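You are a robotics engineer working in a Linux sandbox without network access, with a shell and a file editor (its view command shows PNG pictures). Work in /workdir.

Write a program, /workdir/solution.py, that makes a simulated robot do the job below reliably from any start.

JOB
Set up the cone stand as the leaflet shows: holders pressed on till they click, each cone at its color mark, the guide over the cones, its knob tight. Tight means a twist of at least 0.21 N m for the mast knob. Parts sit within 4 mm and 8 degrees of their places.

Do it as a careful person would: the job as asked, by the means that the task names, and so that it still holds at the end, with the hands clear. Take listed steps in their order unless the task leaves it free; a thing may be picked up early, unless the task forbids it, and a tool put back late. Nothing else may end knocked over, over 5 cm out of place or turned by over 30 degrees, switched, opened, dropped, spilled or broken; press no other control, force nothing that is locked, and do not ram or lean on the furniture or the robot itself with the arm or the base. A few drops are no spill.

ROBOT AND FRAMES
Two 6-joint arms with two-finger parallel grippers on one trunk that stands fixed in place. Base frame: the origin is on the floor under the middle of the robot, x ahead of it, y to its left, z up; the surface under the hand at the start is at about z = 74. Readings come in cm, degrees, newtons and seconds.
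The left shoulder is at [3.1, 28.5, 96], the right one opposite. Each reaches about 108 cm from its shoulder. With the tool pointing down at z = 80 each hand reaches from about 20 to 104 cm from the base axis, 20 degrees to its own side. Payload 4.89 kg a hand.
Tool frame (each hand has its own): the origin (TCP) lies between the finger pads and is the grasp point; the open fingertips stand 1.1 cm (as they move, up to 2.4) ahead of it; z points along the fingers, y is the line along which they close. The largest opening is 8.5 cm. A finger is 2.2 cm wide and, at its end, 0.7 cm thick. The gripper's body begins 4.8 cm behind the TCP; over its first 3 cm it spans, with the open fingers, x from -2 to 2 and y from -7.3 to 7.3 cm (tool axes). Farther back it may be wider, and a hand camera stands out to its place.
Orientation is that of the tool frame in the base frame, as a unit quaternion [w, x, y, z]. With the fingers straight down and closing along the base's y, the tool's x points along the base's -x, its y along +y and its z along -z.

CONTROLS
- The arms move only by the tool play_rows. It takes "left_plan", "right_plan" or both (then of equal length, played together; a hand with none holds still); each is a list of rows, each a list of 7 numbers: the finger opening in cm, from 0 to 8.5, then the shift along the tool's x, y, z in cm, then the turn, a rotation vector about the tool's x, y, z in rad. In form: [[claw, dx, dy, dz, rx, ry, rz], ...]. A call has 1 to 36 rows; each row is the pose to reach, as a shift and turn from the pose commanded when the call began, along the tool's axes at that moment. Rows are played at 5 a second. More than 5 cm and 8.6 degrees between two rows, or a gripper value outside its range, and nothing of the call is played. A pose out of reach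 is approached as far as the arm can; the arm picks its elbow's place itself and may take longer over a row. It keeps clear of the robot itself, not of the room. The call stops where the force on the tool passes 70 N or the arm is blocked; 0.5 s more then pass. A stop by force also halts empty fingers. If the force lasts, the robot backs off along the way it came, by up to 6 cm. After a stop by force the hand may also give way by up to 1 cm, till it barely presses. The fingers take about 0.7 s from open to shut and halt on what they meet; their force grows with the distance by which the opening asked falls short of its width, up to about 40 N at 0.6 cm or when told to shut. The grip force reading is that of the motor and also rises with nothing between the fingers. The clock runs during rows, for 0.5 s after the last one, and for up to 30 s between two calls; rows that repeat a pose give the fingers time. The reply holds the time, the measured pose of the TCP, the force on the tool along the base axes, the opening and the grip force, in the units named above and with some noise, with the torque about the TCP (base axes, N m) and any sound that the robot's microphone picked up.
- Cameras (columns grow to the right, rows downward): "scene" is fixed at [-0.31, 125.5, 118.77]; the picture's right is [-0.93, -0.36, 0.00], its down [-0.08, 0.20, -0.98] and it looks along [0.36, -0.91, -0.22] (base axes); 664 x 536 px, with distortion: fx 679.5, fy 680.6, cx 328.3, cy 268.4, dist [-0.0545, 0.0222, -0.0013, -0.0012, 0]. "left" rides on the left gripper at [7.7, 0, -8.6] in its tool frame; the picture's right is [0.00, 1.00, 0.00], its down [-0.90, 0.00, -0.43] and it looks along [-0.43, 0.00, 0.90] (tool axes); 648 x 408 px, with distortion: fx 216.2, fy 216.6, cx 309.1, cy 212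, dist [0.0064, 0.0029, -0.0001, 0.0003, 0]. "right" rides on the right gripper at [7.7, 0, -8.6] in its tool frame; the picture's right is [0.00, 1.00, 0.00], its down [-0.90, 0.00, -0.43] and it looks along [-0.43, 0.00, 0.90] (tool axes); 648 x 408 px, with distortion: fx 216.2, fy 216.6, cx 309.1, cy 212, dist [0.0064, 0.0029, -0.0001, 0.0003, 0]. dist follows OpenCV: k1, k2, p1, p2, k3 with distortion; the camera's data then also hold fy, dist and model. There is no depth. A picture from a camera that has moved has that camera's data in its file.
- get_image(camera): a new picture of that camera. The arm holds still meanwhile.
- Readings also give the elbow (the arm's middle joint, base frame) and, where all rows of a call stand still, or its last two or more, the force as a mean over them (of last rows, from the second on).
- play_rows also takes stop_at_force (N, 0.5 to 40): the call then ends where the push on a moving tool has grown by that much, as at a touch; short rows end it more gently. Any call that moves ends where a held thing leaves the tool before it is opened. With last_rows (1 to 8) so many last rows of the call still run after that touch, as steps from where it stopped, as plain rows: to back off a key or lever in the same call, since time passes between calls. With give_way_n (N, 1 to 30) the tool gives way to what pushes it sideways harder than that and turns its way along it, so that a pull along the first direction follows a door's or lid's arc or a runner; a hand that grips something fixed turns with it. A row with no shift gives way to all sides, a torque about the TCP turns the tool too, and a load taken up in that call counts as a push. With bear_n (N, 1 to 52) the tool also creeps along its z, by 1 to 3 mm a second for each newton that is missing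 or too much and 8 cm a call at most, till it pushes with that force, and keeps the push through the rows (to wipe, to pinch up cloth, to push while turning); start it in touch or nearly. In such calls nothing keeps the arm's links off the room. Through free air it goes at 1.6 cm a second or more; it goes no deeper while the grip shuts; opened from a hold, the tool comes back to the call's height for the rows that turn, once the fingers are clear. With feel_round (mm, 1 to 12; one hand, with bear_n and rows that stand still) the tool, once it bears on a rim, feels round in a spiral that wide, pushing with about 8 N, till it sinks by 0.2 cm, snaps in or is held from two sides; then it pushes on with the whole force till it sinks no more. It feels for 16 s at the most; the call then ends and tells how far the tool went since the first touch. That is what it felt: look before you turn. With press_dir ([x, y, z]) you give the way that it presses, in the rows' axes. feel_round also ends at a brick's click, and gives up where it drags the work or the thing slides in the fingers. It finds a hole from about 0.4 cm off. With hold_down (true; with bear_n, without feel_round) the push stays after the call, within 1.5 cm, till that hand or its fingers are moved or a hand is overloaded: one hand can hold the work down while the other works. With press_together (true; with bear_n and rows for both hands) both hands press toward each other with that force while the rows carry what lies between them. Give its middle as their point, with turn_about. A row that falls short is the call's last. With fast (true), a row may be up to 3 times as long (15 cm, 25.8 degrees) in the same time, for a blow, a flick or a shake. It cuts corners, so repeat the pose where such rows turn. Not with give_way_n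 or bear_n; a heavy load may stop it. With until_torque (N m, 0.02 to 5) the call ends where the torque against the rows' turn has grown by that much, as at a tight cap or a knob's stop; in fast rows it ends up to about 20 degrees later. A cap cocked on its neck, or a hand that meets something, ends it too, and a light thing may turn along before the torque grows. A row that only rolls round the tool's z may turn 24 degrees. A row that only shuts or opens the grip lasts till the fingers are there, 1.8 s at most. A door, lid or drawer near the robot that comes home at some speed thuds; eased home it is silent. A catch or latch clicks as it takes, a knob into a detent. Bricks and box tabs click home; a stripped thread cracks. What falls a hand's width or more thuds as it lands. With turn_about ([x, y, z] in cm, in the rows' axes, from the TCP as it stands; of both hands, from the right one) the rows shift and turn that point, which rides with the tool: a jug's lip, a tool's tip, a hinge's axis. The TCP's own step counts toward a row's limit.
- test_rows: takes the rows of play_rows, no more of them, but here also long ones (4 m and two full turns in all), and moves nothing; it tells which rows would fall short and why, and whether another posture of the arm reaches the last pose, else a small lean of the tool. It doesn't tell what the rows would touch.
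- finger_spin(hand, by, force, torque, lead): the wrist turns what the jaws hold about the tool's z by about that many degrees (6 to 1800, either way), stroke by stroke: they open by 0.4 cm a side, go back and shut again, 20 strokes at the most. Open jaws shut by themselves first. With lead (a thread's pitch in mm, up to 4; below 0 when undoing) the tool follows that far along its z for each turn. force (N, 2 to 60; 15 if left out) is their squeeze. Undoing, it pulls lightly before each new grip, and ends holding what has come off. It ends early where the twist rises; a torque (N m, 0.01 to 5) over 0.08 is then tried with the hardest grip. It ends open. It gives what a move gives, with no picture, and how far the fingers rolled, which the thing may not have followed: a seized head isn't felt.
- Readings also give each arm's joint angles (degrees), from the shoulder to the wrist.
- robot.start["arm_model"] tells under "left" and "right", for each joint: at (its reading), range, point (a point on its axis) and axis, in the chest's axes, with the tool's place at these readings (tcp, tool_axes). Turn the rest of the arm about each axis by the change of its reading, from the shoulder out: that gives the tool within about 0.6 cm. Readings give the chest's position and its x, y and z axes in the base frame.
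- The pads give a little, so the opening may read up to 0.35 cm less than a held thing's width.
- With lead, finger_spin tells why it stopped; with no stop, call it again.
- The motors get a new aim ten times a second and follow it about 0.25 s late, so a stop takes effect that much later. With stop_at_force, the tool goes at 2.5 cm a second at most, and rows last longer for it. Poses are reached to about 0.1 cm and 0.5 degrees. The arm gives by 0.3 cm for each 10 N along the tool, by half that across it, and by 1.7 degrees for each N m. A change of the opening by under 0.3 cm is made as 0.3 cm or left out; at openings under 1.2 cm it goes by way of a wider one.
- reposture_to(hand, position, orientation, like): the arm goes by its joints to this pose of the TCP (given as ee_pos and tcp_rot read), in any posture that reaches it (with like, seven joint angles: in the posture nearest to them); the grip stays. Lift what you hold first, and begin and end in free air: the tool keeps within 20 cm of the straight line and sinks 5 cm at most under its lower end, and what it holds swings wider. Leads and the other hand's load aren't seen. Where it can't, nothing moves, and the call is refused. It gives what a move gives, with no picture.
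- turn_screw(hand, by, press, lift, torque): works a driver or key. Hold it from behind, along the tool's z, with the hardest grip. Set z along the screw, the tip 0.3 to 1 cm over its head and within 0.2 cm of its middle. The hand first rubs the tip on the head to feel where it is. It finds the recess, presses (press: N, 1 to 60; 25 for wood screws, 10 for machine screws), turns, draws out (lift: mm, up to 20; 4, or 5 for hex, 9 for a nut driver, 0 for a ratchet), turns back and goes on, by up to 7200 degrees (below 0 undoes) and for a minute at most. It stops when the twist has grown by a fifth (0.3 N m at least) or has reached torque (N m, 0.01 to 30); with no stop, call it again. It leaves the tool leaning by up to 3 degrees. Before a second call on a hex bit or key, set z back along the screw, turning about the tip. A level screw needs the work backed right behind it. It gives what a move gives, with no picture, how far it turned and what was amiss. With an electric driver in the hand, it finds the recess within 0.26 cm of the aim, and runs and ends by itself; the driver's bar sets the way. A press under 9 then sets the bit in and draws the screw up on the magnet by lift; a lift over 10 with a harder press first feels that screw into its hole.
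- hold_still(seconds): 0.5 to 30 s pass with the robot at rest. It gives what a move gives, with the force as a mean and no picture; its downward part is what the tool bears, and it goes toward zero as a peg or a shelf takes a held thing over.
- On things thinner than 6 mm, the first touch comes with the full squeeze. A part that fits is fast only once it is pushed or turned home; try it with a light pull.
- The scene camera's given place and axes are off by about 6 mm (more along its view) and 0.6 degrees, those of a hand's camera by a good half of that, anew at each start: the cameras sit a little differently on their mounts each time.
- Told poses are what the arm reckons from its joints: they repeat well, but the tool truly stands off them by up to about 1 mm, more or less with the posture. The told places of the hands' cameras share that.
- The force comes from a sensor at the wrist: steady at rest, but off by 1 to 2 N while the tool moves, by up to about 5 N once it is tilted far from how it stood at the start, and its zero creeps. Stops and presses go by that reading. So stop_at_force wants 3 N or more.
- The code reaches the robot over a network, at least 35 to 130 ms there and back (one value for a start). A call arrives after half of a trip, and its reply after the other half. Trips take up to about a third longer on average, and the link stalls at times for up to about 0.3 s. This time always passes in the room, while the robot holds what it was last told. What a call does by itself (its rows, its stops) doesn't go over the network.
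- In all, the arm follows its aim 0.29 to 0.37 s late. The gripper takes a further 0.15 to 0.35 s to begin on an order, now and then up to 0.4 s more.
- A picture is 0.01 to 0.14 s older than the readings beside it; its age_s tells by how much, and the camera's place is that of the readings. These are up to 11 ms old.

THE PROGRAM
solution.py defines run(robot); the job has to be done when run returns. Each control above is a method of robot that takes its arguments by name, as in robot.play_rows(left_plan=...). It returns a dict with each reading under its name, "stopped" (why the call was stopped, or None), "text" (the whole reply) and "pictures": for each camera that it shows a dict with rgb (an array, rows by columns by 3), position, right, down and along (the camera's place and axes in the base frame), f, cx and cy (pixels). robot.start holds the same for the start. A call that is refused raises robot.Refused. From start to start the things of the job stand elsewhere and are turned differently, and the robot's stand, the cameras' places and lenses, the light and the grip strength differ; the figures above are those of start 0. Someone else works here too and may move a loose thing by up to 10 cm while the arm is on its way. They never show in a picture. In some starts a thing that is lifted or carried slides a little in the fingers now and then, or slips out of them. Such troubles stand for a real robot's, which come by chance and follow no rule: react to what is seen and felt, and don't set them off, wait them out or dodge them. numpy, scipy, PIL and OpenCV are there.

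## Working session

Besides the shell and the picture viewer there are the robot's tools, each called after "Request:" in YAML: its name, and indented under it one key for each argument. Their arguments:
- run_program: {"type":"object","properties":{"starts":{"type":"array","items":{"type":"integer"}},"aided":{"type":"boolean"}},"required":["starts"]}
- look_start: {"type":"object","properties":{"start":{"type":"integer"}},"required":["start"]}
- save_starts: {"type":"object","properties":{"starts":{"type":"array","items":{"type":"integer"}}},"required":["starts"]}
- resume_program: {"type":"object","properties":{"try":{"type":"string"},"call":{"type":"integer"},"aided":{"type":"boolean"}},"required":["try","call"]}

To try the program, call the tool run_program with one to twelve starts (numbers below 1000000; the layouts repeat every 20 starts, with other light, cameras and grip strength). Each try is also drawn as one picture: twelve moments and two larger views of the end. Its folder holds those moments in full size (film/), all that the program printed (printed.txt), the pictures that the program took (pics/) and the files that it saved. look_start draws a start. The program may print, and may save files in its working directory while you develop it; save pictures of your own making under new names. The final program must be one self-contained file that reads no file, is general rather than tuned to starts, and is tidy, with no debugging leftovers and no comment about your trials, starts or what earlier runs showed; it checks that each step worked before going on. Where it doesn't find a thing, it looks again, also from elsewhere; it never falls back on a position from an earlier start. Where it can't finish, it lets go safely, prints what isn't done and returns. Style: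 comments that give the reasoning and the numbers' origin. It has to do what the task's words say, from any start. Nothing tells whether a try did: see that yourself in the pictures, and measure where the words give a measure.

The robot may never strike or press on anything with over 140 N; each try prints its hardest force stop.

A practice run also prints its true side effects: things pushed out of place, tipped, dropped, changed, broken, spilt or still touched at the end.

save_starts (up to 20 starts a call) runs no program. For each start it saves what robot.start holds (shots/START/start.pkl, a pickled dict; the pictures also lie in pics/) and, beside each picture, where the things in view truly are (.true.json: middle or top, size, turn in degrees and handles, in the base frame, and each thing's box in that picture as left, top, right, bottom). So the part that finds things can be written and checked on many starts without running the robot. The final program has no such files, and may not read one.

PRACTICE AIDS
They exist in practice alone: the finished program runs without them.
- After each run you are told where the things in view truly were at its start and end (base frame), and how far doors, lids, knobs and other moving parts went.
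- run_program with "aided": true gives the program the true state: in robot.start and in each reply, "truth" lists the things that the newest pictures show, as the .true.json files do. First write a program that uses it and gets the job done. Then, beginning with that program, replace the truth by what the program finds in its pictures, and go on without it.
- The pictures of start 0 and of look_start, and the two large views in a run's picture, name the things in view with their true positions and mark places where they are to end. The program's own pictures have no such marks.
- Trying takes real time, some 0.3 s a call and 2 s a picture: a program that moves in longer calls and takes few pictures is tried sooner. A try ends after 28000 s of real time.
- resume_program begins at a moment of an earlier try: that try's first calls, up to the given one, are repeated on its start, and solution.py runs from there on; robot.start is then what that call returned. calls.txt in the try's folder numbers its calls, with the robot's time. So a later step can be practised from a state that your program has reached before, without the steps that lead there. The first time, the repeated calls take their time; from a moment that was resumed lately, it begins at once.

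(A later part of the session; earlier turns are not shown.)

```bash
cd /workdir/dev; cat p2_models.py
```

```text
# ---------------------------------------------------------------- shapes of the kit

BRIGHT, DARK, EITHER = 1, -1, 0   # how the inner side of an edge compares with the outer side


def moved_edges(edges, pose):
    return np.hstack([pose @ edges[:, :3], edges[:, 3:6] @ pose.R.T, edges[:, 6:9] @ pose.R.T, edges[:, 9:]])


class Shape:
    """The edges of a part that show in a picture, and convex solids that say what it hides.

    Its origin is the middle of its foot, z is up, and x points to the back of the stand.
    """

    def __init__(self, spacing=0.3):
        self.spacing = spacing
        self.edges = np.zeros((0, 10))   # point, tangent, outward direction, polarity
        self.barrels = []                # round flanks, whose outline depends on the viewpoint
        self.solids = []                 # each an array of planes n . x <= d
        self.hull = np.zeros((0, 3))     # points about 1.5 cm apart along the solids' borders

    def _add(self, points, tangents, outward, polarity):
        columns = [np.broadcast_to(a, points.shape) for a in (points, tangents, outward)]
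        self.edges = np.vstack([self.edges, np.hstack([*columns, np.full((len(points), 1), polarity)])])

    def _border(self, a, b):
        self.hull = np.unique(np.vstack([self.hull, np.linspace(a, b, 2 + int(np.linalg.norm(b - a) / 1.5))]), axis=0)

    def line(self, a, b, outward, polarity=EITHER):
        a, b = np.array(a, float), np.array(b, float)
        n = max(3, int(np.linalg.norm(b - a) / self.spacing))
        margin = min(0.2 / np.linalg.norm(b - a), 0.25)   # corners are blurred, so keep off them
        self._add(a + np.linspace(margin, 1 - margin, n)[:, None] * (b - a), unit(b - a), outward, polarity)

    def outline(self, corners, z, polarity=EITHER):
        """A level polygon, corners counter-clockwise."""
        for a, b in zip(corners, corners[1:] + corners[:1]):
            self.line((*a, z), (*b, z), unit(np.array([b[1] - a[1], a[0] - b[0], 0.0])), polarity)

    def circle(self, radius, z, polarity=EITHER, at=(0, 0)):
        a = np.linspace(0, 2 * np.pi, max(16, int(2 * np.pi * radius / self.spacing)), endpoint=False)
        out = np.stack([np.cos(a), np.sin(a), 0 * a], 1)
        self._add(out * radius + (*at, z), np.cross(Z, out), out, polarity)

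    def solid(self, corners, z0, z1):
        planes = [(0, 0, 1, z1), (0, 0, -1, -z0)]
        for a, b in zip(corners, corners[1:] + corners[:1]):
            n = unit(np.array([b[1] - a[1], a[0] - b[0]], float))
            planes.append((*n, 0, n @ a))
            for ends in (((*a, z0), (*b, z0)), ((*a, z1), (*b, z1)), ((*a, z0), (*a, z1))):
                self._border(*np.array(ends, float))
        self.solids.append(np.array(planes, float))

    def prism(self, corners, z0, z1, top=EITHER, foot=None, uprights=None):
        """A solid with its top edges and, where a polarity is given, its foot and upright edges."""
        self.solid(corners, z0, z1)
        self.outline(corners, z1, top)
        if foot is not None:
            self.outline(corners, z0, foot)
        if uprights is not None:
            for c in corners:
                self.line((*c, z0), (*c, z1), unit(np.append(c - np.mean(corners, 0), 0)), uprights)

    def barrel(self, r0, z0, r1, z1, polarity=EITHER, at=(0, 0)):
        """A round solid from radius r0 at height z0 to r1 at z1; polarity None leaves its outline out."""
        a = np.linspace(0, 2 * np.pi, 16, endpoint=False)
        n = unit(np.stack([np.cos(a), np.sin(a), np.full(16, (r0 - r1) / (z1 - z0))], 1))
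        foot = np.stack([np.cos(a), np.sin(a), 0 * a], 1) * r0 * np.cos(np.pi / 16) + (*at, z0)
        self.solids.append(np.vstack([np.c_[n, (n * foot).sum(1)], (0, 0, 1, z1), (0, 0, -1, -z0)]))
        for out in np.stack([np.cos(a), np.sin(a), 0 * a], 1)[::2]:
            self._border(out * r0 + (*at, z0), out * r1 + (*at, z1))
        if polarity is not None:
            self.barrels.append((r0, z0, r1, z1, polarity, at))

    def join(self, other, pose):
        """Adds another shape that stands upright at that pose."""
        z = pose.p[2]
        self.edges = np.vstack([self.edges, moved_edges(other.edges, pose)])
        self.hull = np.vstack([self.hull, pose @ other.hull])
        self.barrels += [(r0, z0 + z, r1, z1 + z, polarity, (pose @ (*at, 0))[:2]) for r0, z0, r1, z1, polarity, at in other.barrels]
        for planes in other.solids:
            normals = planes[:, :3] @ pose.R.T
            self.solids.append(np.c_[normals, planes[:, 3] + normals @ pose.p])

    @cached_property
    def ball(self):
        """Middle and radius of a ball round the solids."""
        middle = (self.hull.min(0) + self.hull.max(0)) / 2
        return middle, np.linalg.norm(self.hull - middle, axis=1).max()

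    def edges_from(self, eye):
        """All edges, with the outlines of the round flanks as seen from eye (in the part's axes)."""
        found = [self.edges]
        for r0, z0, r1, z1, polarity, at in self.barrels:
            e = eye - (*at, 0)
            grazing = (r0 + (r1 - r0) * (e[2] - z0) / (z1 - z0)) / max(flat(e), 1e-6)
            if abs(grazing) < 0.95:
                t = np.linspace(0.08, 0.92, max(3, int((z1 - z0) / self.spacing)))[:, None]
                for a in np.arctan2(e[1], e[0]) + np.arccos(grazing) * np.array([1, -1]):
                    out = np.array([np.cos(a), np.sin(a), 0])
                    low, high = out * r0 + (*at, z0), out * r1 + (*at, z1)
                    rest = np.r_[unit(high - low), out, polarity]
                    found.append(np.hstack([low + t * (high - low), np.tile(rest, (len(t), 1))]))
        return np.vstack(found)

    def hides(self, eye, points):
        """Which of the points lie behind one of the solids, seen from eye (all in the part's axes)."""
        hidden, rays = np.zeros(len(points), bool), points - eye
        middle, radius = self.ball
        tangent = np.sum((middle - eye) ** 2) - radius ** 2
        if tangent > 0 and (unit(rays) @ (middle - eye) < np.sqrt(tangent)).all():   # all rays pass its ball
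            return hidden
        for planes in self.solids:
            rate = rays @ planes[:, :3].T
            rate = np.where(np.abs(rate) < 1e-9, 1e-9, rate)
            t = (planes[:, 3] - 0.015 - planes[:, :3] @ eye) / rate   # 0.015: a part's own edges stay visible
            enter = np.where(rate < 0, t, 0).max(1)
            hidden |= enter < np.minimum(np.where(rate > 0, t, 1).min(1), 1)
        return hidden

    def gap(self, points):
        """How far the points lie outside the solids; near corners this errs on the small side."""
        return np.min([(points @ planes[:, :3].T - planes[:, 3]).max(1) for planes in self.solids], 0)


def rectangle(x0, x1, y0, y1):
    return [(x0, y0), (x1, y0), (x1, y1), (x0, y1)]


def square(side, x=0.0, y=0.0):
    return rectangle(x - side / 2, x + side / 2, y - side / 2, y + side / 2)


# The sizes of the kit, measured in calibrated close-ups of the hand cameras (good to about 0.03 cm).
PIN_Y = (11.25, 3.75, -3.75, -11.25)   # marks 1 to 4; the base's origin lies in the middle of this row
PLATE_TOP, PIN_TOP = 1.6, 7.6
SOCKET_X, SOCKET_TOP = 6.4, 4.6
MARK_X = -4.0
HOLDER_TOP, FLANGE_TOP = 4.5, 0.5
CONE_TOP = 11.4
MAST_TOP, MAST_BORE = 14.0, 3.0
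COLLAR_TOP, ROD_SHOULDER, ROD_TOP = 12.15, 14.25, 15.55
HUB_TOP, BAR_TOP = 2.2, 1.2
GUIDE_REST = 1.0                       # the guide lies on blocks this high
KNOB_TOP = 1.83
BOARD_HALF, BOARD_THICK = np.array([16.0, 42.0]), 0.9


def board_shape():
    """The board that the kit is laid out on: a dark mat in a pale rim, 0.6 cm wide. Its origin is on top."""
    s, (x, y) = Shape(1.5), BOARD_HALF
    s.solid(rectangle(-x, x, -y, y), -BOARD_THICK, 0)
    s.outline(rectangle(0.6 - x, x - 0.6, 0.6 - y, y - 0.6), 0, DARK)
    return s


def leaflet_shape():
    """An A3 sheet on its prop. Its origin is the middle of its lower edge."""
    s = Shape(1.0)
    s.solid(rectangle(0, 15, -21, 21), 0, 29.7)
    s.line((0, -21, 0), (0, 21, 0), -Z)
    for side in (1, -1):
        s.line((0, 21 * side, 0), (0, 21 * side, 29.7), Y * side, BRIGHT)
    return s


def base_shape():
    s = Shape(0.5)
    s.solid([(-4.9, -15.2), (4.0, -15.2), (8.4, -3.8), (8.4, 3.8), (4.0, 15.2), (-4.9, 15.2)], 0, PLATE_TOP)
    s.line((-4.95, -13.5, PLATE_TOP - 0.15), (-4.95, 13.5, PLATE_TOP - 0.15), -X)
    s.line((8.4, -3.2, PLATE_TOP), (8.4, 3.2, PLATE_TOP), X)
    for side in (1, -1):
        s.line((-3, 15.38 * side, PLATE_TOP), (2.6, 15.38 * side, PLATE_TOP), Y * side)
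        s.line((4.63, 13.73 * side, PLATE_TOP), (8.03, 4.73 * side, PLATE_TOP), unit(np.array([9.0, 3.4 * side, 0])))
    s.spacing = 0.3
    s.prism(square(3.2, SOCKET_X), PLATE_TOP, SOCKET_TOP, uprights=EITHER)
    s.outline(square(1.86, SOCKET_X), SOCKET_TOP, DARK)
    for y in PIN_Y:
        z = PLATE_TOP + 0.05   # the marks are labels; their front edges blend with that of the plate
        s.line((MARK_X + 0.7, y - 2, z), (MARK_X + 0.7, y + 2, z), X)
        for side in (1, -1):
            s.line((MARK_X - 0.7, y + 2 * side, z), (MARK_X + 0.7, y + 2 * side, z), Y * side)
        s.barrel(0.3, PLATE_TOP, 0.3, PIN_TOP - 0.7, at=(0, y))
    return s


def holder_shape(aloft=False):
    """On the board the flange's side is as dark as the mat; in the air it is as bright as its top."""
    s = Shape(0.25)
    s.barrel(2.4, 0, 2.4, FLANGE_TOP, None)
    s.barrel(1.72, FLANGE_TOP, 1.38, HOLDER_TOP - 0.3)
    s.barrel(1.38, HOLDER_TOP - 0.3, 1.15, HOLDER_TOP, None)
    s.circle(2.42, 0.03 if aloft else FLANGE_TOP, BRIGHT)
    s.circle(1.15, HOLDER_TOP)
    s.circle(0.3, HOLDER_TOP, DARK)
    return s


def cone_shape():
    s = Shape(0.3)
    s.barrel(2.25, 0, 2.2, 1.1, None)
    s.barrel(2.9, 1.1, 2.05, 9.8)
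    s.barrel(1.25, 9.8, 1.15, CONE_TOP, None)
    s.circle(2.82, 1.25)
    s.circle(1.16, CONE_TOP)
    s.circle(0.81, CONE_TOP, DARK)
    s.circle(1.28, 10.5)
    return s


def mast_shape():
    s = Shape(0.3)
    s.prism(square(1.78), 0, MAST_TOP, foot=EITHER, uprights=EITHER)
    s.outline(square(1.22), MAST_TOP, DARK)
    return s


def rod_shape():
    s = Shape(0.25)
    s.prism(square(2.6), COLLAR_TOP - 0.2, COLLAR_TOP, foot=EITHER)
    s.prism(square(1.18), 0, ROD_SHOULDER, foot=EITHER, uprights=EITHER)
    s.barrel(0.28, ROD_SHOULDER, 0.28, ROD_TOP)
    return s


def guide_shape():
    s = Shape(0.3)
    s.prism(square(2.78), 0, HUB_TOP, uprights=EITHER)
    s.outline(square(1.25), HUB_TOP, DARK)
    s.solid(rectangle(-SOCKET_X, -1.4, -0.7, 0.7), 0, BAR_TOP)
    for side in (1, -1):
        s.line((0.8 - SOCKET_X, 0.66 * side, BAR_TOP), (-1.4, 0.66 * side, BAR_TOP), Y * side)
    s.spacing = 0.5
    s.prism(rectangle(-SOCKET_X - 0.8, -SOCKET_X + 0.8, -12.8, 12.8), 0, BAR_TOP, BRIGHT, BRIGHT)
    for y in PIN_Y:
        s.circle(0.33, BAR_TOP, DARK, (-SOCKET_X, y))
    return s


def knob_shape():
    s = Shape(0.2)
    s.barrel(1.44, 0, 1.48, KNOB_TOP - 0.3, DARK)
    s.barrel(1.48, KNOB_TOP - 0.3, 1.2, KNOB_TOP, None)
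    s.circle(1.42, 0.08, DARK)
    s.circle(1.2, KNOB_TOP)
    return s


def block_shape(z0, z1, *outlines):
    s = Shape()
    for corners in outlines:
        s.solid(corners, z0, z1)
    return s


def fingertip(opening):
    """How far the fingertips stand ahead of the TCP: they swing on 5.7 cm links, from 1.1 (open) to 2.4."""
    return 2.4 - 5.715 + np.sqrt(5.715 ** 2 - (opening / 2 - 0.6) ** 2)


def gripper_shape(opening):
    """Solids for what the hand hides from its own camera; on the large side, as edges close to it mislead."""
    s, tip, w = Shape(), fingertip(opening), opening / 2
    for side in (1, -1):
        s.solid(rectangle(-1.2, 1.2, *sorted((side * (w - 0.12), side * (w + 1.0)))), tip - 3.9, tip + 0.1)
        s.solid(rectangle(-0.9, 0.9, *sorted((side * (w + 0.5), side * (w + 1.7)))), tip - 4.0, tip - 1.8)
        s.solid(rectangle(-1.5, 1.5, *sorted((side * (w + 0.3), side * (w + 3.4)))), -9.0, tip - 4.0)
        s.solid(rectangle(-2.1, 2.1, *sorted((side * (w + 0.1), side * (w + 1.8)))), -9.0, tip - 3.7)
    s.solid(rectangle(-2.1, 2.1, -w - 0.5, w + 0.5), -9.0, -5.3)
    s.solid(rectangle(-3.2, 3.2, -4.0, 4.0), -12.0, -6.3)
    return s
```

```bash
cd /workdir/dev; cat p3_vision.py
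```

```text
# ---------------------------------------------------------------- measuring in pictures

DIRECTIONS = 16   # into which edges are sorted for the search
ENOUGH = 25       # edge points that must show to tell whether a part is there


def camera_pose(picture):
    axes = np.stack([picture["right"], picture["down"], picture["along"]], 1)
    return Pose(picture["position"], Rotation.from_matrix(axes).as_matrix())


class View:
    """One picture, with the camera's place corrected by the calibrated error of its mount."""

    def __init__(self, picture, told, mount, hand):
        self.told, self.camera = told, told @ mount
        self.focal = np.array([picture["f"], picture.get("fy", picture["f"])])
        self.centre = np.array([picture["cx"], picture["cy"]])
        self.dist = picture.get("dist", np.zeros(5))
        self.rgb = np.asarray(picture["rgb"], np.float32)
        self.hand = hand   # (shape, pose) of the gripper, which is always in the picture

    def project(self, points):
        q = self.camera.inv() @ points
        depth = np.maximum(q[..., 2], 0.1)
        x, y = np.clip(q[..., 0] / depth, -3, 3), np.clip(q[..., 1] / depth, -3, 3)
        k1, k2, p1, p2, k3 = self.dist
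        r = x * x + y * y
        radial = 1 + r * (k1 + r * (k2 + r * k3))
        bent = [x * radial + 2 * p1 * x * y + p2 * (r + 2 * x * x), y * radial + p1 * (r + 2 * y * y) + 2 * p2 * x * y]
        return np.stack(bent, -1) * self.focal + self.centre

    def pixels(self, points):
        uv = np.clip(np.round(self.project(points)), 0, np.array(self.rgb.shape[1::-1]) - 1).astype(int)
        return uv[..., 1], uv[..., 0]

    @cached_property
    def beyond_hand(self):
        """Which pixels show the room, and not the hand or the picture's border."""
        rows, columns = self.rgb.shape[:2]
        uv = np.mgrid[1.5:columns:4, 1.5:rows:4].T
        rays = np.dstack([(uv - self.centre) / self.focal, np.ones(uv.shape[:2])])
        shape, pose = self.hand
        camera = pose.inv() @ self.camera
        hidden = shape.hides(camera.p, camera @ (30 * rays.reshape(-1, 3))).reshape(uv.shape[:2])
        return np.pad(np.kron(~hidden, np.ones((4, 4), bool))[4:rows - 4, 4:columns - 4], 4)

    def shows(self, points, screens=(), past_hand=False):
        """Which points lie in the picture and aren't hidden by the hand or by the (shape, pose) screens."""
        seen = (points - self.camera.p) @ self.camera.R[:, 2] > 2
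        if not past_hand:
            uv = self.project(points)
            seen &= ((uv > 4) & (uv < np.array(self.rgb.shape[1::-1]) - 5)).all(1)
            screens = (self.hand, *screens)
        for shape, pose in screens:
            back = pose.inv()
            seen[seen] = ~shape.hides(back @ self.camera.p, back @ points[seen])
        return seen

    def sample(self, uv, image=None):
        uv = np.asarray(uv, np.float32)
        return cv2.remap(self.rgb if image is None else image, uv[..., 0], uv[..., 1], cv2.INTER_LINEAR,
                         borderMode=cv2.BORDER_REPLICATE)

    def edges(self, shape, pose, screens=(), past_hand=False):
        """The shape's visible edges (base frame), and their places, directions and outward normals in the picture."""
        edges = moved_edges(shape.edges_from(pose.inv() @ self.camera.p), pose)
        edges = edges[self.shows(edges[:, :3], [(shape, pose), *screens], past_hand)]
        uv = self.project(edges[:, :3])
        along = unit(self.project(edges[:, :3] + 0.01 * edges[:, 3:6]) - uv)
        outward = self.project(edges[:, :3] + 0.01 * edges[:, 6:9]) - uv
        normal = along[:, ::-1] * (1, -1)
        return edges, uv, along, normal * np.where((outward * normal).sum(1) < 0, -1, 1)[:, None]

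    def match(self, shape, pose, reach, screens=()):
        """Looks across each visible edge of the shape, up to reach pixels, for its edge in the picture.

        Returns the edges, their normals in the picture, how far off the edge was found, and a weight
        from 0 (none found) to 1 (a clear one).
        """
        edges, uv, along, normal = self.edges(shape, pose, screens)
        if not len(edges):
            return edges, normal, np.zeros(0), np.zeros(0)
        steps = np.arange(-np.ceil(reach) - 2, np.ceil(reach) + 2.1, 0.5)
        across = uv[:, None] + steps[:, None] * normal[:, None]
        profile = np.mean([self.sample(across + k * along[:, None]) for k in (-1, 0, 1)], 0)
        slope = 2 * gaussian_filter1d(profile, 1.2, axis=1, order=1, mode="nearest")
        polarity = edges[:, 9:10]
        strength = np.where(polarity == EITHER, np.sqrt((slope ** 2).mean(2)), -polarity * slope.mean(2))
        # Contrast counts against the brightness nearby, so that an edge in shadow is as good as one in the light.
        contrast = strength / (gaussian_filter1d(profile.mean(2), 3, axis=1, mode="nearest") + 30)
        clarity = np.clip((contrast - 0.012) / 0.05, 0, 1)
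        peak = (strength >= np.roll(strength, 1, 1)) & (strength > np.roll(strength, -1, 1)) & (np.abs(steps) <= reach)
        merit = peak * clarity * np.sqrt(np.maximum(contrast, 0)) * np.exp(-(steps / reach) ** 2)
        row, best = np.arange(len(uv)), np.clip(merit.argmax(1), 1, len(steps) - 2)
        a, b, c = (strength[row, best + k] for k in (-1, 0, 1))
        offset = steps[best] + 0.5 * np.clip(0.5 * (a - c) / np.minimum(a - 2 * b + c, -1e-6), -1, 1)
        return edges, normal, offset, clarity[row, best] * (merit[row, best] > 0)

    @cached_property
    def edge_maps(self):
        """How clear an edge lies within 2 px of each pixel (0 to 255), by [polarity matters, its normal's direction]."""
        smooth = cv2.GaussianBlur(self.rgb, (0, 0), 0.8)
        du, dv = cv2.Sobel(smooth, -1, 1, 0, scale=1 / 8), cv2.Sobel(smooth, -1, 0, 1, scale=1 / 8)
        level = cv2.GaussianBlur(smooth.mean(2), (0, 0), 1.5) + 30
        steepest = np.sqrt((du ** 2 + dv ** 2).mean(2))
        maps = np.zeros((2, DIRECTIONS, *level.shape), np.uint8)
        for k in range(DIRECTIONS):
            a = 2 * np.pi * k / DIRECTIONS
            slope = du * float(np.cos(a)) + dv * float(np.sin(a))
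            either = np.sqrt((slope ** 2).mean(2))
            for matters, strength in enumerate((either, -slope.mean(2))):
                clarity = np.clip((strength / level - 0.012) / 0.06, 0, 1) * (either > 0.92 * steepest)
                maps[matters, k] = 255 * cv2.GaussianBlur(cv2.dilate(clarity, np.ones((3, 3))), (0, 0), 0.8)
        return maps

    def votes(self, shape, pose, shifts, screens=()):
        """For each shift of the pose the sum of clarity along the shape's edges, and how many points that sums."""
        edges, _, _, normal = self.edges(shape, pose, screens, past_hand=True)
        keep = np.linspace(0, len(edges) - 1, min(len(edges), 80)).astype(int)
        edges, normal = edges[keep], normal[keep] * np.where(edges[keep, 9:10] == DARK, -1, 1)
        direction = np.round(np.arctan2(normal[:, 1], normal[:, 0]) / (2 * np.pi) * DIRECTIONS).astype(int) % DIRECTIONS
        v, u = self.pixels(edges[:, :3] + shifts[:, None])
        seen = self.beyond_hand[v, u]
        return (seen * self.edge_maps[(edges[:, 9] != EITHER).astype(int), direction, v, u]).sum(1) / 255, seen.sum(1)

    @cached_property
    def segments(self):
        """The rays (base axes) to both ends of each straight edge of 15 px or more, found in red and in blue."""
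        detector, ends = cv2.createLineSegmentDetector(cv2.LSD_REFINE_STD, 0.8, 0.6, 1.0), [np.zeros((0, 2, 2))]
        for channel in (0, 2):
            found = detector.detect(np.uint8(255 * np.sqrt(self.rgb[..., channel] / 255)))[0]
            ends += [] if found is None else [found.reshape(-1, 2, 2)]
        ends = np.vstack(ends)
        u, v = ends.mean(1).astype(int).T
        ends = ends[(np.linalg.norm(ends[:, 1] - ends[:, 0], axis=1) > 15) & self.beyond_hand[v, u]]
        lens = np.array([(self.focal[0], 0, self.centre[0]), (0, self.focal[1], self.centre[1]), (0, 0, 1)])
        xy = cv2.undistortPoints(ends.reshape(-1, 1, 2), lens, np.array(self.dist)) if len(ends) else ends
        return unit(np.pad(xy.reshape(-1, 2, 2), ((0, 0), (0, 0), (0, 1)), constant_values=1)) @ self.camera.R.T

    def clarity(self, points, directions):
        """How clear an edge is seen at the points along the directions (0 to 1), or 0.3 where the hand is in the way."""
        du, dv = np.moveaxis(self.project(points + 0.01 * directions) - self.project(points), -1, 0)
        normal = np.round(np.arctan2(du, -dv) / (2 * np.pi) * DIRECTIONS).astype(int) % DIRECTIONS
        v, u = self.pixels(points)
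        return np.where(self.beyond_hand[v, u], self.edge_maps[0, normal, v, u] / 255, 0.3)

    def gradient(self, points, normal):
        """Pixels along the normal for each cm that the points move (base axes)."""
        uv = self.project(points)
        return np.stack([((self.project(points + 0.01 * a) - uv) * normal).sum(1) for a in (X, Y, Z)], 1) / 0.01


class Belief:
    """What is known of a pose before looking.

    sigma is in cm and degrees, along and about the given axes; the shifts are those of pivot, a point of the part.
    """

    def __init__(self, pose, sigma, axes=np.eye(3), pivot=(0, 0, 0)):
        self.pose = pose
        at_pivot = np.eye(6)
        at_pivot[:3, 3:] = np.cross(np.eye(3), pose.R @ pivot).T
        scaled = at_pivot.T @ np.kron(np.eye(2), axes) / np.r_[sigma[:3], np.radians(sigma[3:])]
        self.information = scaled @ scaled.T

    def pull(self, pose):
        return self.information @ np.r_[self.pose.p - pose.p, rotvec(self.pose.R @ pose.R.T)]


EDGE_NOISE = 0.6   # px; more than one edge point's scatter, since neighbours share their errors


def edge_rows(view, shape, pose, reach, screens):
    """One weighted linear equation for each edge found: by the part's twist, by the camera's, and the misfit."""
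    edges, normal, offset, weight = view.match(shape, pose, reach, screens)
    points = edges[:, :3]
    g = view.gradient(points, normal)
    w = np.sqrt(weight / (1 + (offset / (0.3 * reach)) ** 2) ** 2) / (EDGE_NOISE * max(1, reach / 2))
    by_part = np.hstack([g, np.cross(points - pose.p, g)])
    by_camera = -np.hstack([g @ view.told.R, np.cross(points - view.camera.p, g) @ view.told.R])
    return by_part * w[:, None], by_camera * w[:, None], offset * w


def fit(shape, belief, views, screens=(), reaches=(6, 4, 3, 2, 1.5, 1.5), start=None):
    """Moves a shape till its edges lie on those in the pictures (Gauss-Newton, with a narrowing search)."""
    pose = start or belief.pose
    for reach in reaches:
        H, b = belief.information.copy(), belief.pull(pose)
        for view in views:
            J, _, misfit = edge_rows(view, shape, pose, reach, screens)
            H, b = H + J.T @ J, b + J.T @ misfit
        pose = pose.nudged(np.linalg.solve(H, b))
    return pose


def support(shape, pose, views, screens=()):
    """For each visible edge point how well the pictures bear it out to within a pixel, from 0 to 1."""
    hits = []
    for view in views:
        slack = np.hypot(0.9, 0.06 * view.focal[0] / np.linalg.norm(view.camera.p - pose.p))   # and 0.06 cm of the shape
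        _, _, offset, weight = view.match(shape, pose, 2 * slack, screens)
        hits.append(np.minimum(2 * weight, 1) * np.exp(-(offset / slack) ** 2))
    return np.concatenate(hits)


def agreement(shape, pose, views, screens=()):
    """The share of the visible edge points that the pictures bear out, lowered where there are few."""
    hits = support(shape, pose, views, screens)
    return hits.sum() / max(len(hits), ENOUGH)


def tally(shape, pose, shifts, views, screens):
    """For each shift of the pose the mean clarity along the shape's edges, lowered where little of it shows."""
    sums, counts = zip(*(view.votes(shape, pose, shifts, screens) for view in views))
    return sum(sums) / np.maximum(sum(counts), 30 * len(views))


def search(shape, ways, middle, half, views, screens=()):
    """Yields, likeliest first, poses of a shape that rests in one of the ways (poses) within half (x, y) of middle."""
    top = middle + Z * max((way @ shape.hull)[:, 2].max() for way in ways)
    nearest = min(np.linalg.norm(view.camera.p - top) / view.focal[0] for view in views)
    step, n = 3 * nearest, 12   # 3 px, as edge_maps forgives 2; what is visible is worked out once for n by n places
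    shifts = step * (np.array([(i, j, 0) for i in range(n) for j in range(n)]) - (n - 1) / 2 * (X + Y))
    tiles = [step * n * (np.arange(k) - (k - 1) / 2) for k in np.ceil(2 * np.array(half) / (step * n)).astype(int)]
    found = []
    for way, x, y in itertools.product(ways, *tiles):
        pose = way.shifted(middle + (x, y, 0))
        scores = tally(shape, pose, shifts, views, screens)
        found += [(scores[k], pose, shifts[k]) for k in np.argsort(-scores)[:12]]
    told = []
    for _, pose, shift in sorted(found, key=lambda item: -item[0])[:600]:
        pose = pose.shifted(shift)
        if all(flat(pose.p - other.p) > 1.2 or angle(pose.up, other.up) > 40 for other in told):
            told.append(pose)
            yield pose


def straight_edges(views, unexplained):
    """Yields both ends of straight edges in space, longest and clearest first, where unexplained(points) holds.

    Each edge of one picture is cut with the plane of each edge of another; the rest of the pictures tell which pairs are real.
    """
    found = []
    for a, b in itertools.permutations(views, 2):
        planes = unit(np.cross(b.segments[:, 0], b.segments[:, 1]))
        depth = planes @ (b.camera.p - a.camera.p) / (a.segments @ planes.T + 1e-9)
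        i, j = np.nonzero(((depth > 8) & (depth < 60)).all(1))
        ends = a.camera.p + depth[i, :, j][..., None] * a.segments[i]
        along = np.einsum("nek,nk->ne", unit(ends - b.camera.p) - b.segments[j, :1], b.segments[j, 1] - b.segments[j, 0])
        along /= np.sum((b.segments[j, 1] - b.segments[j, 0]) ** 2, 1)[:, None]
        overlap = np.ptp(np.clip(along, 0, 1), axis=1) / np.maximum(np.ptp(along, axis=1), 1e-6)
        crossing = np.linalg.norm(np.cross(unit(np.cross(a.segments[i, 0], a.segments[i, 1])), planes[j]), axis=1)
        length = np.linalg.norm(ends[:, 1] - ends[:, 0], axis=1)
        found.append(ends[(overlap > 0.5) & (crossing > 0.12) & (length > 3) & (length < 27)])
    ends = np.vstack(found)
    span = ends[:, 1:] - ends[:, :1]
    points = ends[:, :1] + np.linspace(0.05, 0.95, 10)[:, None] * span
    new = unexplained(points.reshape(-1, 3)).reshape(-1, 10).mean(1)
    clarity = np.prod([view.clarity(points, span).mean(1) + 0.1 for view in views], 0) ** (2 / len(views))
    merit = (new > 0.6) * new * clarity * np.sqrt(np.minimum(np.linalg.norm(span[:, 0], axis=1), 12))
    while merit.any():
        first, last = ends[merit.argmax()]
        yield first, last
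        merit[(np.linalg.norm(np.cross(ends - first, unit(last - first)), axis=2) < 0.7).all(1)] = 0


def search_along(shape, spines, edges, views, screens):
    """Yields, likeliest first, poses that lay one of the shape's spines (long edges, by their ends) on an edge in space."""
    found = []
    for first, last in edges:
        poses, direction = [], unit(last - first)
        for (a, b), sense, roll in itertools.product(np.array(spines, float), (1, -1), range(0, 360, 30)):
            R = turn(direction, roll) @ swing(sense * (b - a), direction)
            slack = abs(np.linalg.norm(b - a) - np.linalg.norm(last - first)) / 2 + 1
            pose, shifts = Pose((first + last - R @ (a + b)) / 2, R), np.outer(np.arange(-slack, slack, 0.3), direction)
            scores = tally(shape, pose, shifts, views, screens)
            poses.append((scores.max(), pose.shifted(shifts[scores.argmax()])))
        found += sorted(poses, key=lambda item: -item[0])[:3]
    return (pose for _, pose in sorted(found, key=lambda item: -item[0]))


def calibrate(views, things, mount):
    """Finds the error of a hand camera's mount from parts that it saw under several rolls and tilts.

    things is a list of (shape, belief); the parts' poses are refined along with the mount.
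    """
    poses = [belief.pose for _, belief in things]
    as_told = Belief(Pose(), (0.5, 0.5, 0.5, 0.5, 0.5, 0.5))   # the mount is off by some mm and tenths of a degree
    for reach in (12, 10, 8, 8, 6, 4, 3, 2, 2, 1.5, 1.5):
        H, b = np.zeros((6 + 6 * len(things),) * 2), np.zeros(6 + 6 * len(things))
        H[:6, :6], b[:6] = as_told.information, as_told.pull(mount)
        for k, (shape, belief) in enumerate(things):
            own = np.arange(6 * k + 6, 6 * k + 12)
            H[np.ix_(own, own)], b[own] = belief.information, belief.pull(poses[k])
            both = np.r_[:6, own]
            for view in views:
                view.camera = view.told @ mount
                by_part, by_camera, misfit = edge_rows(view, shape, poses[k], reach, ())
                J = np.hstack([by_camera, by_part])
                H[np.ix_(both, both)] += J.T @ J
                b[both] += J.T @ misfit
        step = np.linalg.solve(H, b).reshape(-1, 6)
        mount = mount.nudged(step[0])
        poses = [pose.nudged(twist) for pose, twist in zip(poses, step[1:])]
    for view in views:
        view.camera = view.told @ mount
    return mount, poses
```

```bash
cd /workdir/dev; cat p4_hand.py; cat p5_scene.py
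```

```text
# ---------------------------------------------------------------- the hands

DOWN = np.diag([-1.0, 1.0, -1.0])   # fingers straight down, the camera on the robot's side


class Trouble(Exception):
    """A step didn't work out; the text says what was seen or felt."""


class Impasse(Exception):
    """Trouble that another try wouldn't mend."""


def tool_axes(yaw=0.0, lean=0.0):
    """Fingers down, their tips leaning away from the camera by lean, all turned about the vertical by yaw."""
    return turn(Z, yaw) @ turn(Y, -lean) @ DOWN


def heading(tool):
    return Pose(R=tool.R @ DOWN).yaw


def roll_and_rest(a, b):
    """The turn from tool pose a to b: about the vertical (by way of heading 0, not through the wrist's stop), and the rest."""
    roll = heading(b) - heading(a)
    return roll, rotvec(a.R.T @ turn(Z, -roll) @ b.R)


def between(a, b, t):
    roll, rest = roll_and_rest(a, b)
    return Pose(a.p + t * (b.p - a.p), turn(Z, t * roll) @ a.R @ Rotation.from_rotvec(t * rest).as_matrix())


def line(a, b, step):
    """Tool poses from a (left out) to b, within the 8.6 degrees that a row may turn."""
    roll, rest = roll_and_rest(a, b)
    n = int(np.ceil(max(np.linalg.norm(b.p - a.p) / step, (abs(roll) + np.degrees(np.linalg.norm(rest))) / 8, 1)))
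    return [between(a, b, k / n) for k in range(1, n + 1)]


def hand_balls(opening):
    """Balls (x, y, z, radius in the tool frame) that enclose the fingers, the body, the camera and the wrist."""
    tip, w = fingertip(opening), opening / 2
    balls = [(0, 0, -8, 4.2), (0, 0, -12, 4.5), (0, 0, -17, 5.0), (0, 0, -24.2, 6.5),
             (8.2, 0, -9.7, 3.2), (4.5, 0, -12, 2.5), (-4.5, 0, -12, 2.0)]
    for s in (1, -1):
        balls += [(x, s * (w + y), tip, 0.05) for x in (-1.1, 0, 1.1) for y in (0, 0.7)]
        balls += [(x, s * (w + 0.4), tip - z, 0.7) for x in (-0.6, 0.6) for z in (0.9, 1.8)]
        balls += [(0, s * (w + 0.7), tip - 3, 1.4), (0, s * (w + 1.3), tip - 5, 2.0), (0, s * (w + 1.0), -6, 2.3)]
    return np.array(balls, float)


class Hand:
    """One arm with its gripper and camera. Poses are in a frame that both hands agree on."""

    def __init__(self, robot, side):
        self.robot, self.side = robot, side
        self.outward = 1 if side == "left" else -1
        self.shoulder = np.add(robot.start["chest position"], robot.start["arm_model"][side]["point"][0])
        self.mount = Pose()          # the error of the camera's mount
        self.bias = np.zeros(3)      # what this arm reads more than the common frame
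        self.opening = 8.5           # as asked; width is as measured
        self.gripped = 0.0           # the width at the last grip
        self.clicked = False         # whether a click was heard since this was last cleared
        self.read(robot.start)
        self.eye = self.pose.inv() @ camera_pose(robot.start["pictures"][side])   # the camera in the tool frame

    def read(self, reply):
        w, x, y, z = reply[self.side + "_tcp_rot"]
        self.pose = Pose(reply[self.side + "_ee_pos"] - self.bias, Rotation.from_quat([x, y, z, w]).as_matrix())
        self.width = reply[self.side + "_width"]
        self.force, self.torque = np.array(reply[self.side + "_force"]), np.array(reply[self.side + "_ft_torque"])
        self.stopped = reply["stopped"]
        self.clicked |= "snap" in reply["text"] or "click" in reply["text"]

    def wrist(self, tool):
        """The middle of the joint that ends the forearm, and the share of the arm's length that it takes.

        From arm_model: the last two axes meet 24.2 behind the TCP, 13.4 inward of the arm's plane and
        10 from that joint; upper arm and forearm are 81.7 together.
        """
        w = tool.p - 24.2 * tool.up - self.shoulder
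        bearing = np.arctan2(w[1], w[0]) + self.outward * np.arcsin(min(13.4 / flat(w), 1))
        across = np.array([-np.sin(bearing), np.cos(bearing), 0])
        link = unit(np.cross(across, tool.up))
        joint = w + 10 * link - (w @ across) * across
        rolled_too_far = max(angle(link, tool.R[:, 0]), abs(heading(tool) - np.degrees(bearing))) > 160   # stops: 175
        return self.shoulder + joint, np.inf if rolled_too_far else np.linalg.norm(joint) / 81.7

    def reaches(self, *tools, stretch=0.975):
        """By default the elbow must stay bent by 25 degrees; straighter, the arm no longer moves finely."""
        return all(self.wrist(tool)[1] < stretch for tool in tools)

    def play(self, tools, **options):
        """Goes through the tool poses, till the end or a stop."""
        per_call = 36 if abs(heading(tools[-1]) - heading(self.pose)) < 150 else 18   # rotation vectors end at 180
        for first in range(0, len(tools), per_call):
            steps = [self.pose.inv() @ tool for tool in tools[first:first + per_call]]
            rows = [[float(v) for v in (self.opening, *step.p, *rotvec(step.R))] for step in steps]
            self.read(self.robot.play_rows(**{self.side + "_plan": rows}, **options))
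            if self.stopped:
                return

    def move(self, goal, step=3.5):
        """A straight move through what should be free air."""
        self.play(line(self.pose, goal, step) + [goal])
        if self.stopped or np.linalg.norm(self.pose.p - goal.p) > 1:
            raise Trouble(self.stopped.split(";")[0] if self.stopped else f"the {self.side} hand fell short")

    def feel(self, shift, force):
        """Moves by shift or till the push has grown by force."""
        self.play(line(self.pose, self.pose.shifted(shift), 0.4), stop_at_force=force)

    def press(self, direction, force, seconds):
        self.play([self.pose] * int(5 * seconds), bear_n=force, press_dir=[float(v) for v in direction @ self.pose.R])

    def relax(self, free):
        """Gives way till the force is that of free air, so that the hand doesn't spring when it lets go."""
        for _ in range(5):
            load = self.force - free
            if np.linalg.norm(load) < 2.5:
                return
            along = load @ self.pose.up * self.pose.up   # the arm gives 0.03 cm/N along the tool, half of that across
            self.play(line(self.pose, self.pose.shifted(0.02 * (load + along)), 1))

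    def jaws(self, opening):
        self.opening = opening
        self.play([self.pose] * 2)

    def holds(self):
        return self.opening == 0 and abs(self.width - self.gripped) < 0.7

    def wait(self, seconds):
        self.read(self.robot.hold_still(seconds=seconds))

    def look(self):
        """The camera's axes are told more finely than the tool's, the tool's place more truly than the camera's."""
        picture = self.robot.get_image(camera=self.side)["pictures"][self.side]
        self.pose = Pose(self.pose.p, camera_pose(picture).R @ self.eye.R.T)
        return View(picture, self.pose @ self.eye, self.mount, (gripper_shape(self.width), self.pose))


# ---------------------------------------------------------------- what is where

@dataclass(eq=False)
class Kind:
    name: str
    shape: Shape
    top: float             # its height
    period: int = 0        # the turn after which it looks and fits the same; 0 for round parts
    rest: float = 0.0      # how far over the board it is laid out
    blocks: Shape = None   # the wooden blocks that it is laid out in or on
    lying: float = 90.0    # its tilt when it lies on its side
    spines: tuple = ()     # long straight edges, by their ends
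    tips: float = 0.0      # how far over its foot the fingertips go
    width: float = 0.0     # its width between the fingers there
    spare: tuple = ()      # (pose, width) of other places to grip it, once it has fallen
    clear: float = 0.0     # how far over its seat it is free of what it goes on
    mouth: float = 0.0     # how far over its seat it stops if it misses
    push: float = 0.0      # N that bring it home
    aloft: Shape = None    # its shape in the air, where that differs

    @cached_property
    def turns(self):
        return [Pose(R=turn(Z, a)) for a in range(0, 360, self.period or 15)]

    @cached_property
    def holds(self):
        """(cost, tool in the part's frame, width) for each way in which the open hand fits round it."""
        # The pads meet the part's axis 1.1 behind their tips, whose lowest corner stays at self.tips.
        places = [(0, Pose(Z * (self.tips + 1.1 * np.abs(tool_axes(0, lean)[2]).sum())), self.width, lean) for lean in range(-100, 101, 10)]
        places += [(1, at, width, lean) for at, width in self.spare for lean in range(-180, 180, 15)]
        holds = []
        for (cost, at, width, lean), yaw in itertools.product(places, (0, 180) if self.period == 360 else (0,)):
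            tool, balls = at @ Pose(R=tool_axes(yaw, lean)) @ Pose(Z * (1.1 - fingertip(width))), hand_balls(width + 2)
            if not cost or (self.shape.gap(tool @ balls[:, :3]) > balls[:, 3]).all():
                holds.append((cost, tool, width))
        return holds

    def resting(self, tilt, bearing, height=0.0):
        """A pose in which it rests that high over the origin, its top tilted towards the bearing."""
        R = turn(Z, bearing) @ turn(Y, tilt)
        return Pose(-R[:, 2] * (1, 1, 0) * self.top / 2 + Z * (height - (self.shape.hull @ R[2]).min()), R)


BASE = Kind("base", base_shape(), PIN_TOP, 360)
# A holder slides down its pin with up to 14 N and clicks at about 25 N; the other fits are loose.
HOLDER = Kind("holder", holder_shape(), HOLDER_TOP, lying=105, tips=1.3, width=3.2, spare=[(Pose(0.4 * Z), 4.8)],
              clear=6.0, mouth=6.0, push=28, aloft=holder_shape(aloft=True))
CONE = Kind("cone", cone_shape(), CONE_TOP, lying=95, tips=7.7, width=4.25, spare=[(Pose(5.5 * Z), 4.95)],
            clear=5.6, mouth=5.5, push=8)
UPRIGHT_BLOCK = block_shape(0, 2.4, square(3.4))
GUIDE_BLOCKS = block_shape(-GUIDE_REST, -0.1, rectangle(-1.6, 1.6, -2, 2), rectangle(-7.6, -5.2, 7.1, 8.1), rectangle(-7.6, -5.2, -8.1, -7.1))
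MAST = Kind("mast", mast_shape(), MAST_TOP, 90, 0, UPRIGHT_BLOCK, spines=[[(0.89, 0.89, z) for z in (0, MAST_TOP)]], tips=10.7, width=1.8,
            spare=[(Pose(z * Z), 1.8) for z in (2, 4.5, 7, 9.5)], clear=3.0, mouth=3.0, push=20)
ROD = Kind("rod", rod_shape(), ROD_TOP, 90, 0, UPRIGHT_BLOCK, lying=86.5, spines=[[(0.59, 0.59, z) for z in (0, ROD_SHOULDER)]], tips=12.45, width=1.2,
           spare=[(Pose(z * Z), 1.2) for z in (2, 4.5, 7, 9.5)], clear=3.0, mouth=3.0, push=20)
GUIDE = Kind("guide", guide_shape(), HUB_TOP, 360, GUIDE_REST, GUIDE_BLOCKS, lying=-90,
             spines=[[(x - SOCKET_X, y, z) for y in (-12.8, 12.8)] for x in (-0.8, 0.8) for z in (0, BAR_TOP)], tips=0.3, width=2.8,
             spare=[(Pose(1.1 * Z), 2.8)] + [(Pose((-SOCKET_X, y, 0.6), turn(Z, 90)), 1.6) for y in (-7.5, -3, 3, 7.5)],
             clear=3.4, mouth=2.1, push=8)
KNOB = Kind("knob", knob_shape(), KNOB_TOP, tips=0.35, width=2.95, spare=[(Pose(0.8 * Z), 2.95)], clear=1.2, mouth=1.2)
KIT = {BASE: 1, GUIDE: 1, CONE: 4, MAST: 1, ROD: 1, HOLDER: 4, KNOB: 1}   # large before small: they hide things
BOARD, LEAFLET = board_shape(), leaflet_shape()
# Agreement: right fits mostly reach 0.6 to 0.9, wrong ones stay under 0.55 and bare board under 0.3.
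GOOD, FAIR, FAINT = 0.6, 0.45, 0.33


class Part:
    """A part of the kit. It rides with its carrier: the hand that holds it, or the part that it is set on."""

    def __init__(self, kind):
        self.kind, self.carrier, self.local = kind, None, Pose()
        self.lost = True     # it has to be looked for
        self.colour = None
        self.home = None     # where it was last picked up
        self.seat = None     # once it is mounted: its place on its carrier, without the play

    @property
    def pose(self):
        return self.carrier.pose @ self.local if self.carrier else self.local

    @property
    def middle(self):
        return self.pose @ (0, 0, self.kind.top / 2)

    def put(self, pose, carrier=None):
        self.carrier, self.local, self.lost = carrier, carrier.pose.inv() @ pose if carrier else pose, False

    def lose(self):
        self.put(self.pose)
        self.lost = True

    def stack(self):
        """Itself and the parts that it rests on."""
        return [self] + (self.carrier.stack() if isinstance(self.carrier, Part) else [])


def find_board(views):
    """The board's pose from its green mat, or None: first by the green area, then by the mat's edges."""
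    grid = np.stack(np.meshgrid(np.arange(15.0, 110), np.arange(-85.0, 86), [74 + BOARD_THICK], indexing="ij"), -1)[:, :, 0]
    votes = np.zeros(grid.shape[:2], np.float32)
    for view in views:
        green, light = (view.rgb[..., 1] + 3) / (view.rgb[..., 0] + 3), view.rgb.sum(2)
        green /= np.median(green[light >= np.percentile(light, 80)])   # the pale table tells the colour cast
        seen = view.shows(grid.reshape(-1, 3)).reshape(votes.shape)
        votes += seen * np.where(view.sample(view.project(grid), green) > 1.25, 1, -0.5)
    share = cv2.blur(votes, tuple(int(2 * half) - 1 for half in BOARD_HALF[::-1]), borderType=cv2.BORDER_CONSTANT)
    middle = grid[np.unravel_index(share.argmax(), share.shape)]
    ways = [Pose(R=turn(Z, a)) for a in np.arange(-12, 12.1, 1.5)]
    pose = fit(BOARD, Belief(next(search(BOARD, ways, middle, (2, 2), views)), (1, 1, 0.05, 0.05, 0.05, 1)), views)
    return pose if share.max() > 0.2 and agreement(BOARD, pose, views) > 0.2 else None


def resting_ways(kind, doubt):
    """Poses on the board in which a part may rest: as laid out (doubt 0), or in ever rarer ways (1 to 3)."""
    def around(tilts, step, *heights):
        return [kind.resting(tilt, a, z) for tilt in tilts for a in np.arange(0, 360, step) for z in heights]

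    if kind.period == 360:   # flat things: askew, or slid off their blocks
        return [[kind.resting(0, a, kind.rest) for a in (-3, 0, 3)],
                [kind.resting(0, a, z) for a in range(-45, 46, 3) for z in {0, kind.rest}], [], []][doubt]
    if kind.spines:          # off their feet, these are found by their long edges
        return [[Pose()], [Pose(R=turn(Z, a)) for a in range(15, kind.period, 15)], [], []][doubt]
    step = 8 if kind.top > 10 else 15   # so that its ends are never more than half a cm off
    return [[Pose()],
            [Pose(Z * z) for z in (-BOARD_THICK, PLATE_TOP, 3, 4.5, 6, 7.5)]   # on the table, the base or a pin
            + around([17, 33] if kind.top < 10 else [8], 45, -0.6),            # with one side off the board's rim
            around([kind.lying], step, 0) + [kind.resting(180, 0, z) for z in (-BOARD_THICK, 0, PLATE_TOP)],
            around([kind.lying], step, -BOARD_THICK, PLATE_TOP) + around([25, 50, 72, 125, 150], 2 * step, 0.5)][doubt]


def colour_at(points, views, screens, unseen=None):
    """The typical logarithms of red, green and blue at the points; the median leaves out glare and print."""
    seen = np.vstack([view.sample(view.project(points)[None])[0][view.shows(points, screens)] for view in views])
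    return np.log(np.median(seen, 0) + 5) if len(seen) else unseen


def best(scored):
    return max(scored, key=lambda item: item[0], default=(0, None))


def gap(points, things):
    """How far each point lies outside all the (shape, pose) things."""
    return np.min([shape.gap(pose.inv() @ points) for shape, pose in things] + [np.full(len(points), 99)], 0)


class Scene:
    """The board, the parts and what must not be touched."""

    def __init__(self, board):
        self.board = board
        self.parts = [Part(kind) for kind, count in KIT.items() for _ in range(count)]
        self.blocks = {}   # (shape, pose) by kind
        table = block_shape(-80, -BOARD_THICK, square(200))
        basket = block_shape(0, 13, rectangle(18, 60, 26, 80))   # the corner of the table with the basket of cloth
        # Till the leaflet is found, all the room in which it may lean back behind the board counts as taken.
        wall = block_shape(0, 30, rectangle(0, 30, -32, 32)), board @ Pose((17, 0, -BOARD_THICK), turn(Y, 27))
        self.room = [(BOARD, board), (table, board), (basket, board), wall]

    def all(self, kind):
        return [part for part in self.parts if part.kind is kind]

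    def one(self, kind):
        return self.all(kind)[0]

    def loose(self, kind):
        return [part for part in self.all(kind) if not part.carrier]

    def known(self, but=None):
        """The parts whose places are known, but for one and what rides on it."""
        return [part for part in self.parts if not any(under.lost or under is but for under in part.stack())]

    def screens(self, but=None):
        """(shape, pose) of all on the board that may hide or hinder something."""
        return [(part.kind.shape, part.pose) for part in self.known(but)] + list(self.blocks.values())

    def ceiling(self):
        """The TCP's height that clears the tallest loose part, and the stand if that is lost, wherever they are."""
        tops = [part.pose.p[2] + part.kind.top for part in self.parts if part.seat and part not in self.known()]
        return max(tops + [self.board.p[2] + ROD_TOP]) + 4.5

    def clearance(self, hand, tools, opening, part=None, grip=None):
        """The least gaps to the room and to all but part, of the hand at these poses, with part at grip if given."""
        balls = hand_balls(opening)
        if grip:
            balls = np.vstack([balls, np.pad(grip @ part.kind.shape.hull, ((0, 0), (0, 1)))])
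        points = np.vstack([np.vstack([tool @ balls[:, :3], hand.wrist(tool)[0]]) for tool in tools])
        radii = np.tile(np.append(balls[:, 3], 8), len(tools))
        return tuple((gap(points, things) - radii).min() for things in (self.room, self.screens(part)))

    def is_free(self, kind, pose, but=None):
        """Whether a part could be there without sharing room with another, or with the table or the leaflet."""
        points = pose @ np.vstack([kind.shape.hull, np.outer((0.25, 0.5, 0.75), Z * kind.top)])
        return gap(points, self.room[1:] + [(part.kind.shape, part.pose) for part in self.known(but)]).min() > -0.5

    def find_leaflet(self, views):
        """Knowing its true place frees the strip of table behind the board, where a fallen part may lie."""
        ways = [Pose((0, 0, -BOARD_THICK), turn(Z, a) @ turn(Y, 27)) for a in range(-16, 17, 2)]
        guesses = search(LEAFLET, ways, self.board @ (24, 0, 0), (5, 14), views)
        guesses = (pose for pose in guesses if (self.board.inv() @ pose.p)[0] > BOARD_HALF[0] + 2)   # not the board's rim
        poses = [fit(LEAFLET, Belief(pose, (1, 1, 0.05, 0.05, 1, 2)), views) for pose in itertools.islice(guesses, 3)]
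        score, pose = best([(agreement(LEAFLET, pose, views), pose) for pose in poses])
        print("   leaflet", round(score, 2), pose and (self.board.inv() @ pose.p, round(pose.yaw)))  # DEV
        if score > GOOD:
            self.room[-1] = LEAFLET, pose

    def with_riders(self, part):
        """The part's kind, with all that rides on it joined to the shape."""
        stack = [other for other in self.parts if part in other.stack()]
        if len(stack) == 1:
            return part.kind
        shape = Shape()
        for other in stack:
            shape.join(other.kind.shape, part.pose.inv() @ other.pose)
        return replace(part.kind, shape=shape)

    def shows(self, part, views):
        """Whether the pictures would show enough of the part, if it is where it was."""
        screens = [(other.kind.shape, other.pose) for other in self.known() if other is not part]
        return sum(len(view.edges(part.kind.shape, part.pose, screens)[0]) for view in views) >= ENOUGH

    def refine(self, kind, guess, views, screens):
        """(agreement, pose) of a loose part. One view tells only its place on the board; several tell a tilt too."""
        play = 0.5 if kind in (MAST, ROD) else 0.05   # these two stand loosely in their blocks
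        guesses, fits = [guess], []
        if len(views) > 1:
            pose = fit(kind.shape, Belief(guess, (1, 1, 0.5, 10, 10, 10), pivot=Z * kind.top / 2), views, screens)
            if kind is MAST and pose.tilt > 20:   # only the bore tells its top from its foot
                ends = pose, pose @ Pose(Z * kind.top, turn(Y, 180))
                kept, turned = (np.sum(support(kind.shape, end, views, screens) - 0.35) for end in ends)
                print("   ends", round(turned - kept, 1))  # DEV
                pose = ends[int(turned > kept + 1)]
            fits.append((agreement(kind.shape, pose, views, screens) - 0.06, pose))   # level, unless clearly not
            heights = self.board.p[2] + np.array([kind.rest, 0, -BOARD_THICK, PLATE_TOP])
            level = Pose((*pose.p[:2], heights[np.abs(heights - pose.p[2]).argmin()]), turn(Z, pose.yaw))
            guesses = [level] if pose.tilt < 40 else []
        for guess in guesses:
            pose = fit(kind.shape, Belief(guess, (1, 1, 0.02, play, play, 4)), views, screens)
            fits.append((agreement(kind.shape, pose, views, screens), pose))
        return best(fits)

    def verify(self, kind, guesses, views, count, but=None):
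        """(agreement, pose) of those of the first few guesses that look like a part of that kind and have room."""
        guesses = (pose for pose in guesses if self.is_free(kind, pose, but))
        found = [self.refine(kind, guess, views, self.screens(but)) for guess in itertools.islice(guesses, count)]
        return [(score, pose) for score, pose in found if score > FAINT and self.is_free(kind, pose, but)]

    def guesses(self, kind, doubt, middle, half, views):
        """Poses within half of the middle in which a part may have come to rest, likeliest first."""
        def unexplained(points):
            near = (np.abs(points - middle)[:, :2] < np.add(half, 8)).all(1) & (points[:, 2] < self.ceiling())
            return near & (gap(points, self.room + self.screens()) > 0.35)

        if kind.spines and doubt >= 2:
            edges = itertools.islice(straight_edges(views, unexplained), *((0, 12) if doubt == 2 else (12, 40)))
            return search_along(kind.shape, kind.spines, edges, views, self.screens())
        ways = [Pose(R=self.board.R) @ way for way in resting_ways(kind, doubt)]
        return search(kind.shape, ways, np.append(middle[:2], self.board.p[2]), half, views, self.screens()) if ways else ()

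    def take_stock(self, kinds, regions, doubts=4):
        """Looks for the lost parts of these kinds; a region is (middle, half, views). Tells whether all were found.

        A fair fit is accepted only after all the ways of resting have failed to give a good one.
        """
        found = {kind: [] for kind in kinds}
        for doubt, kind in itertools.product(range(doubts + 1), kinds):
            lost = [part for part in self.all(kind) if part.lost]
            for region in regions if lost and doubt < doubts else ():
                whole, views = self.with_riders(lost[0]), region[2]
                poses = self.verify(whole, self.guesses(whole, doubt, *region), views, 2 * len(lost) + 3 + 2 * doubt)
                found[kind] += [(score, pose, views) for score, pose in poses]
            for score, pose, views in sorted(found[kind], key=lambda item: -item[0]):
                if lost and score > (GOOD if doubt < doubts else FAIR) and self.is_free(kind, pose):
                    print("   stock", kind.name, doubt, round(score, 2), pose.p, round(pose.yaw), round(pose.tilt), np.round([item[0] for item in found[kind]], 2), views[-1].no)  # DEV
                    self.place(lost.pop(), pose, views)
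        return not any(part.lost for part in self.parts if part.kind in kinds)

    def place(self, part, pose, views):
        part.put(pose)
        if part.kind is CONE:
            flank = [turn(Z, a) @ (3.05 - 0.095 * z, 0, z) for a in range(0, 360, 20) for z in (4, 6, 8)]
            part.colour = colour_at(pose @ flank, views, self.screens(), part.colour)
        elif part.kind.blocks and part.kind not in self.blocks:
            self.blocks[part.kind] = part.kind.blocks, pose

    def track(self, part, views):
        """Measures a loose part at or near its last place; returns the agreement."""
        kind, screens = self.with_riders(part), self.screens(part)
        score, pose = self.refine(kind, part.pose, views, screens)
        if score < GOOD:
            guesses = search(kind.shape, [Pose(R=part.pose.R)], part.pose.p, (1.5, 1.5), views, screens)
            score, pose = best([(score, pose)] + [(other - 0.05, at) for other, at in self.verify(kind, guesses, views, 2, part)])
        print("   track", part.kind.name, round(score, 2), pose.p, round(pose.yaw, 1), round(pose.tilt, 1), views[-1].no)  # DEV
        if score > FAINT:
            part.put(pose)
        return score
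```

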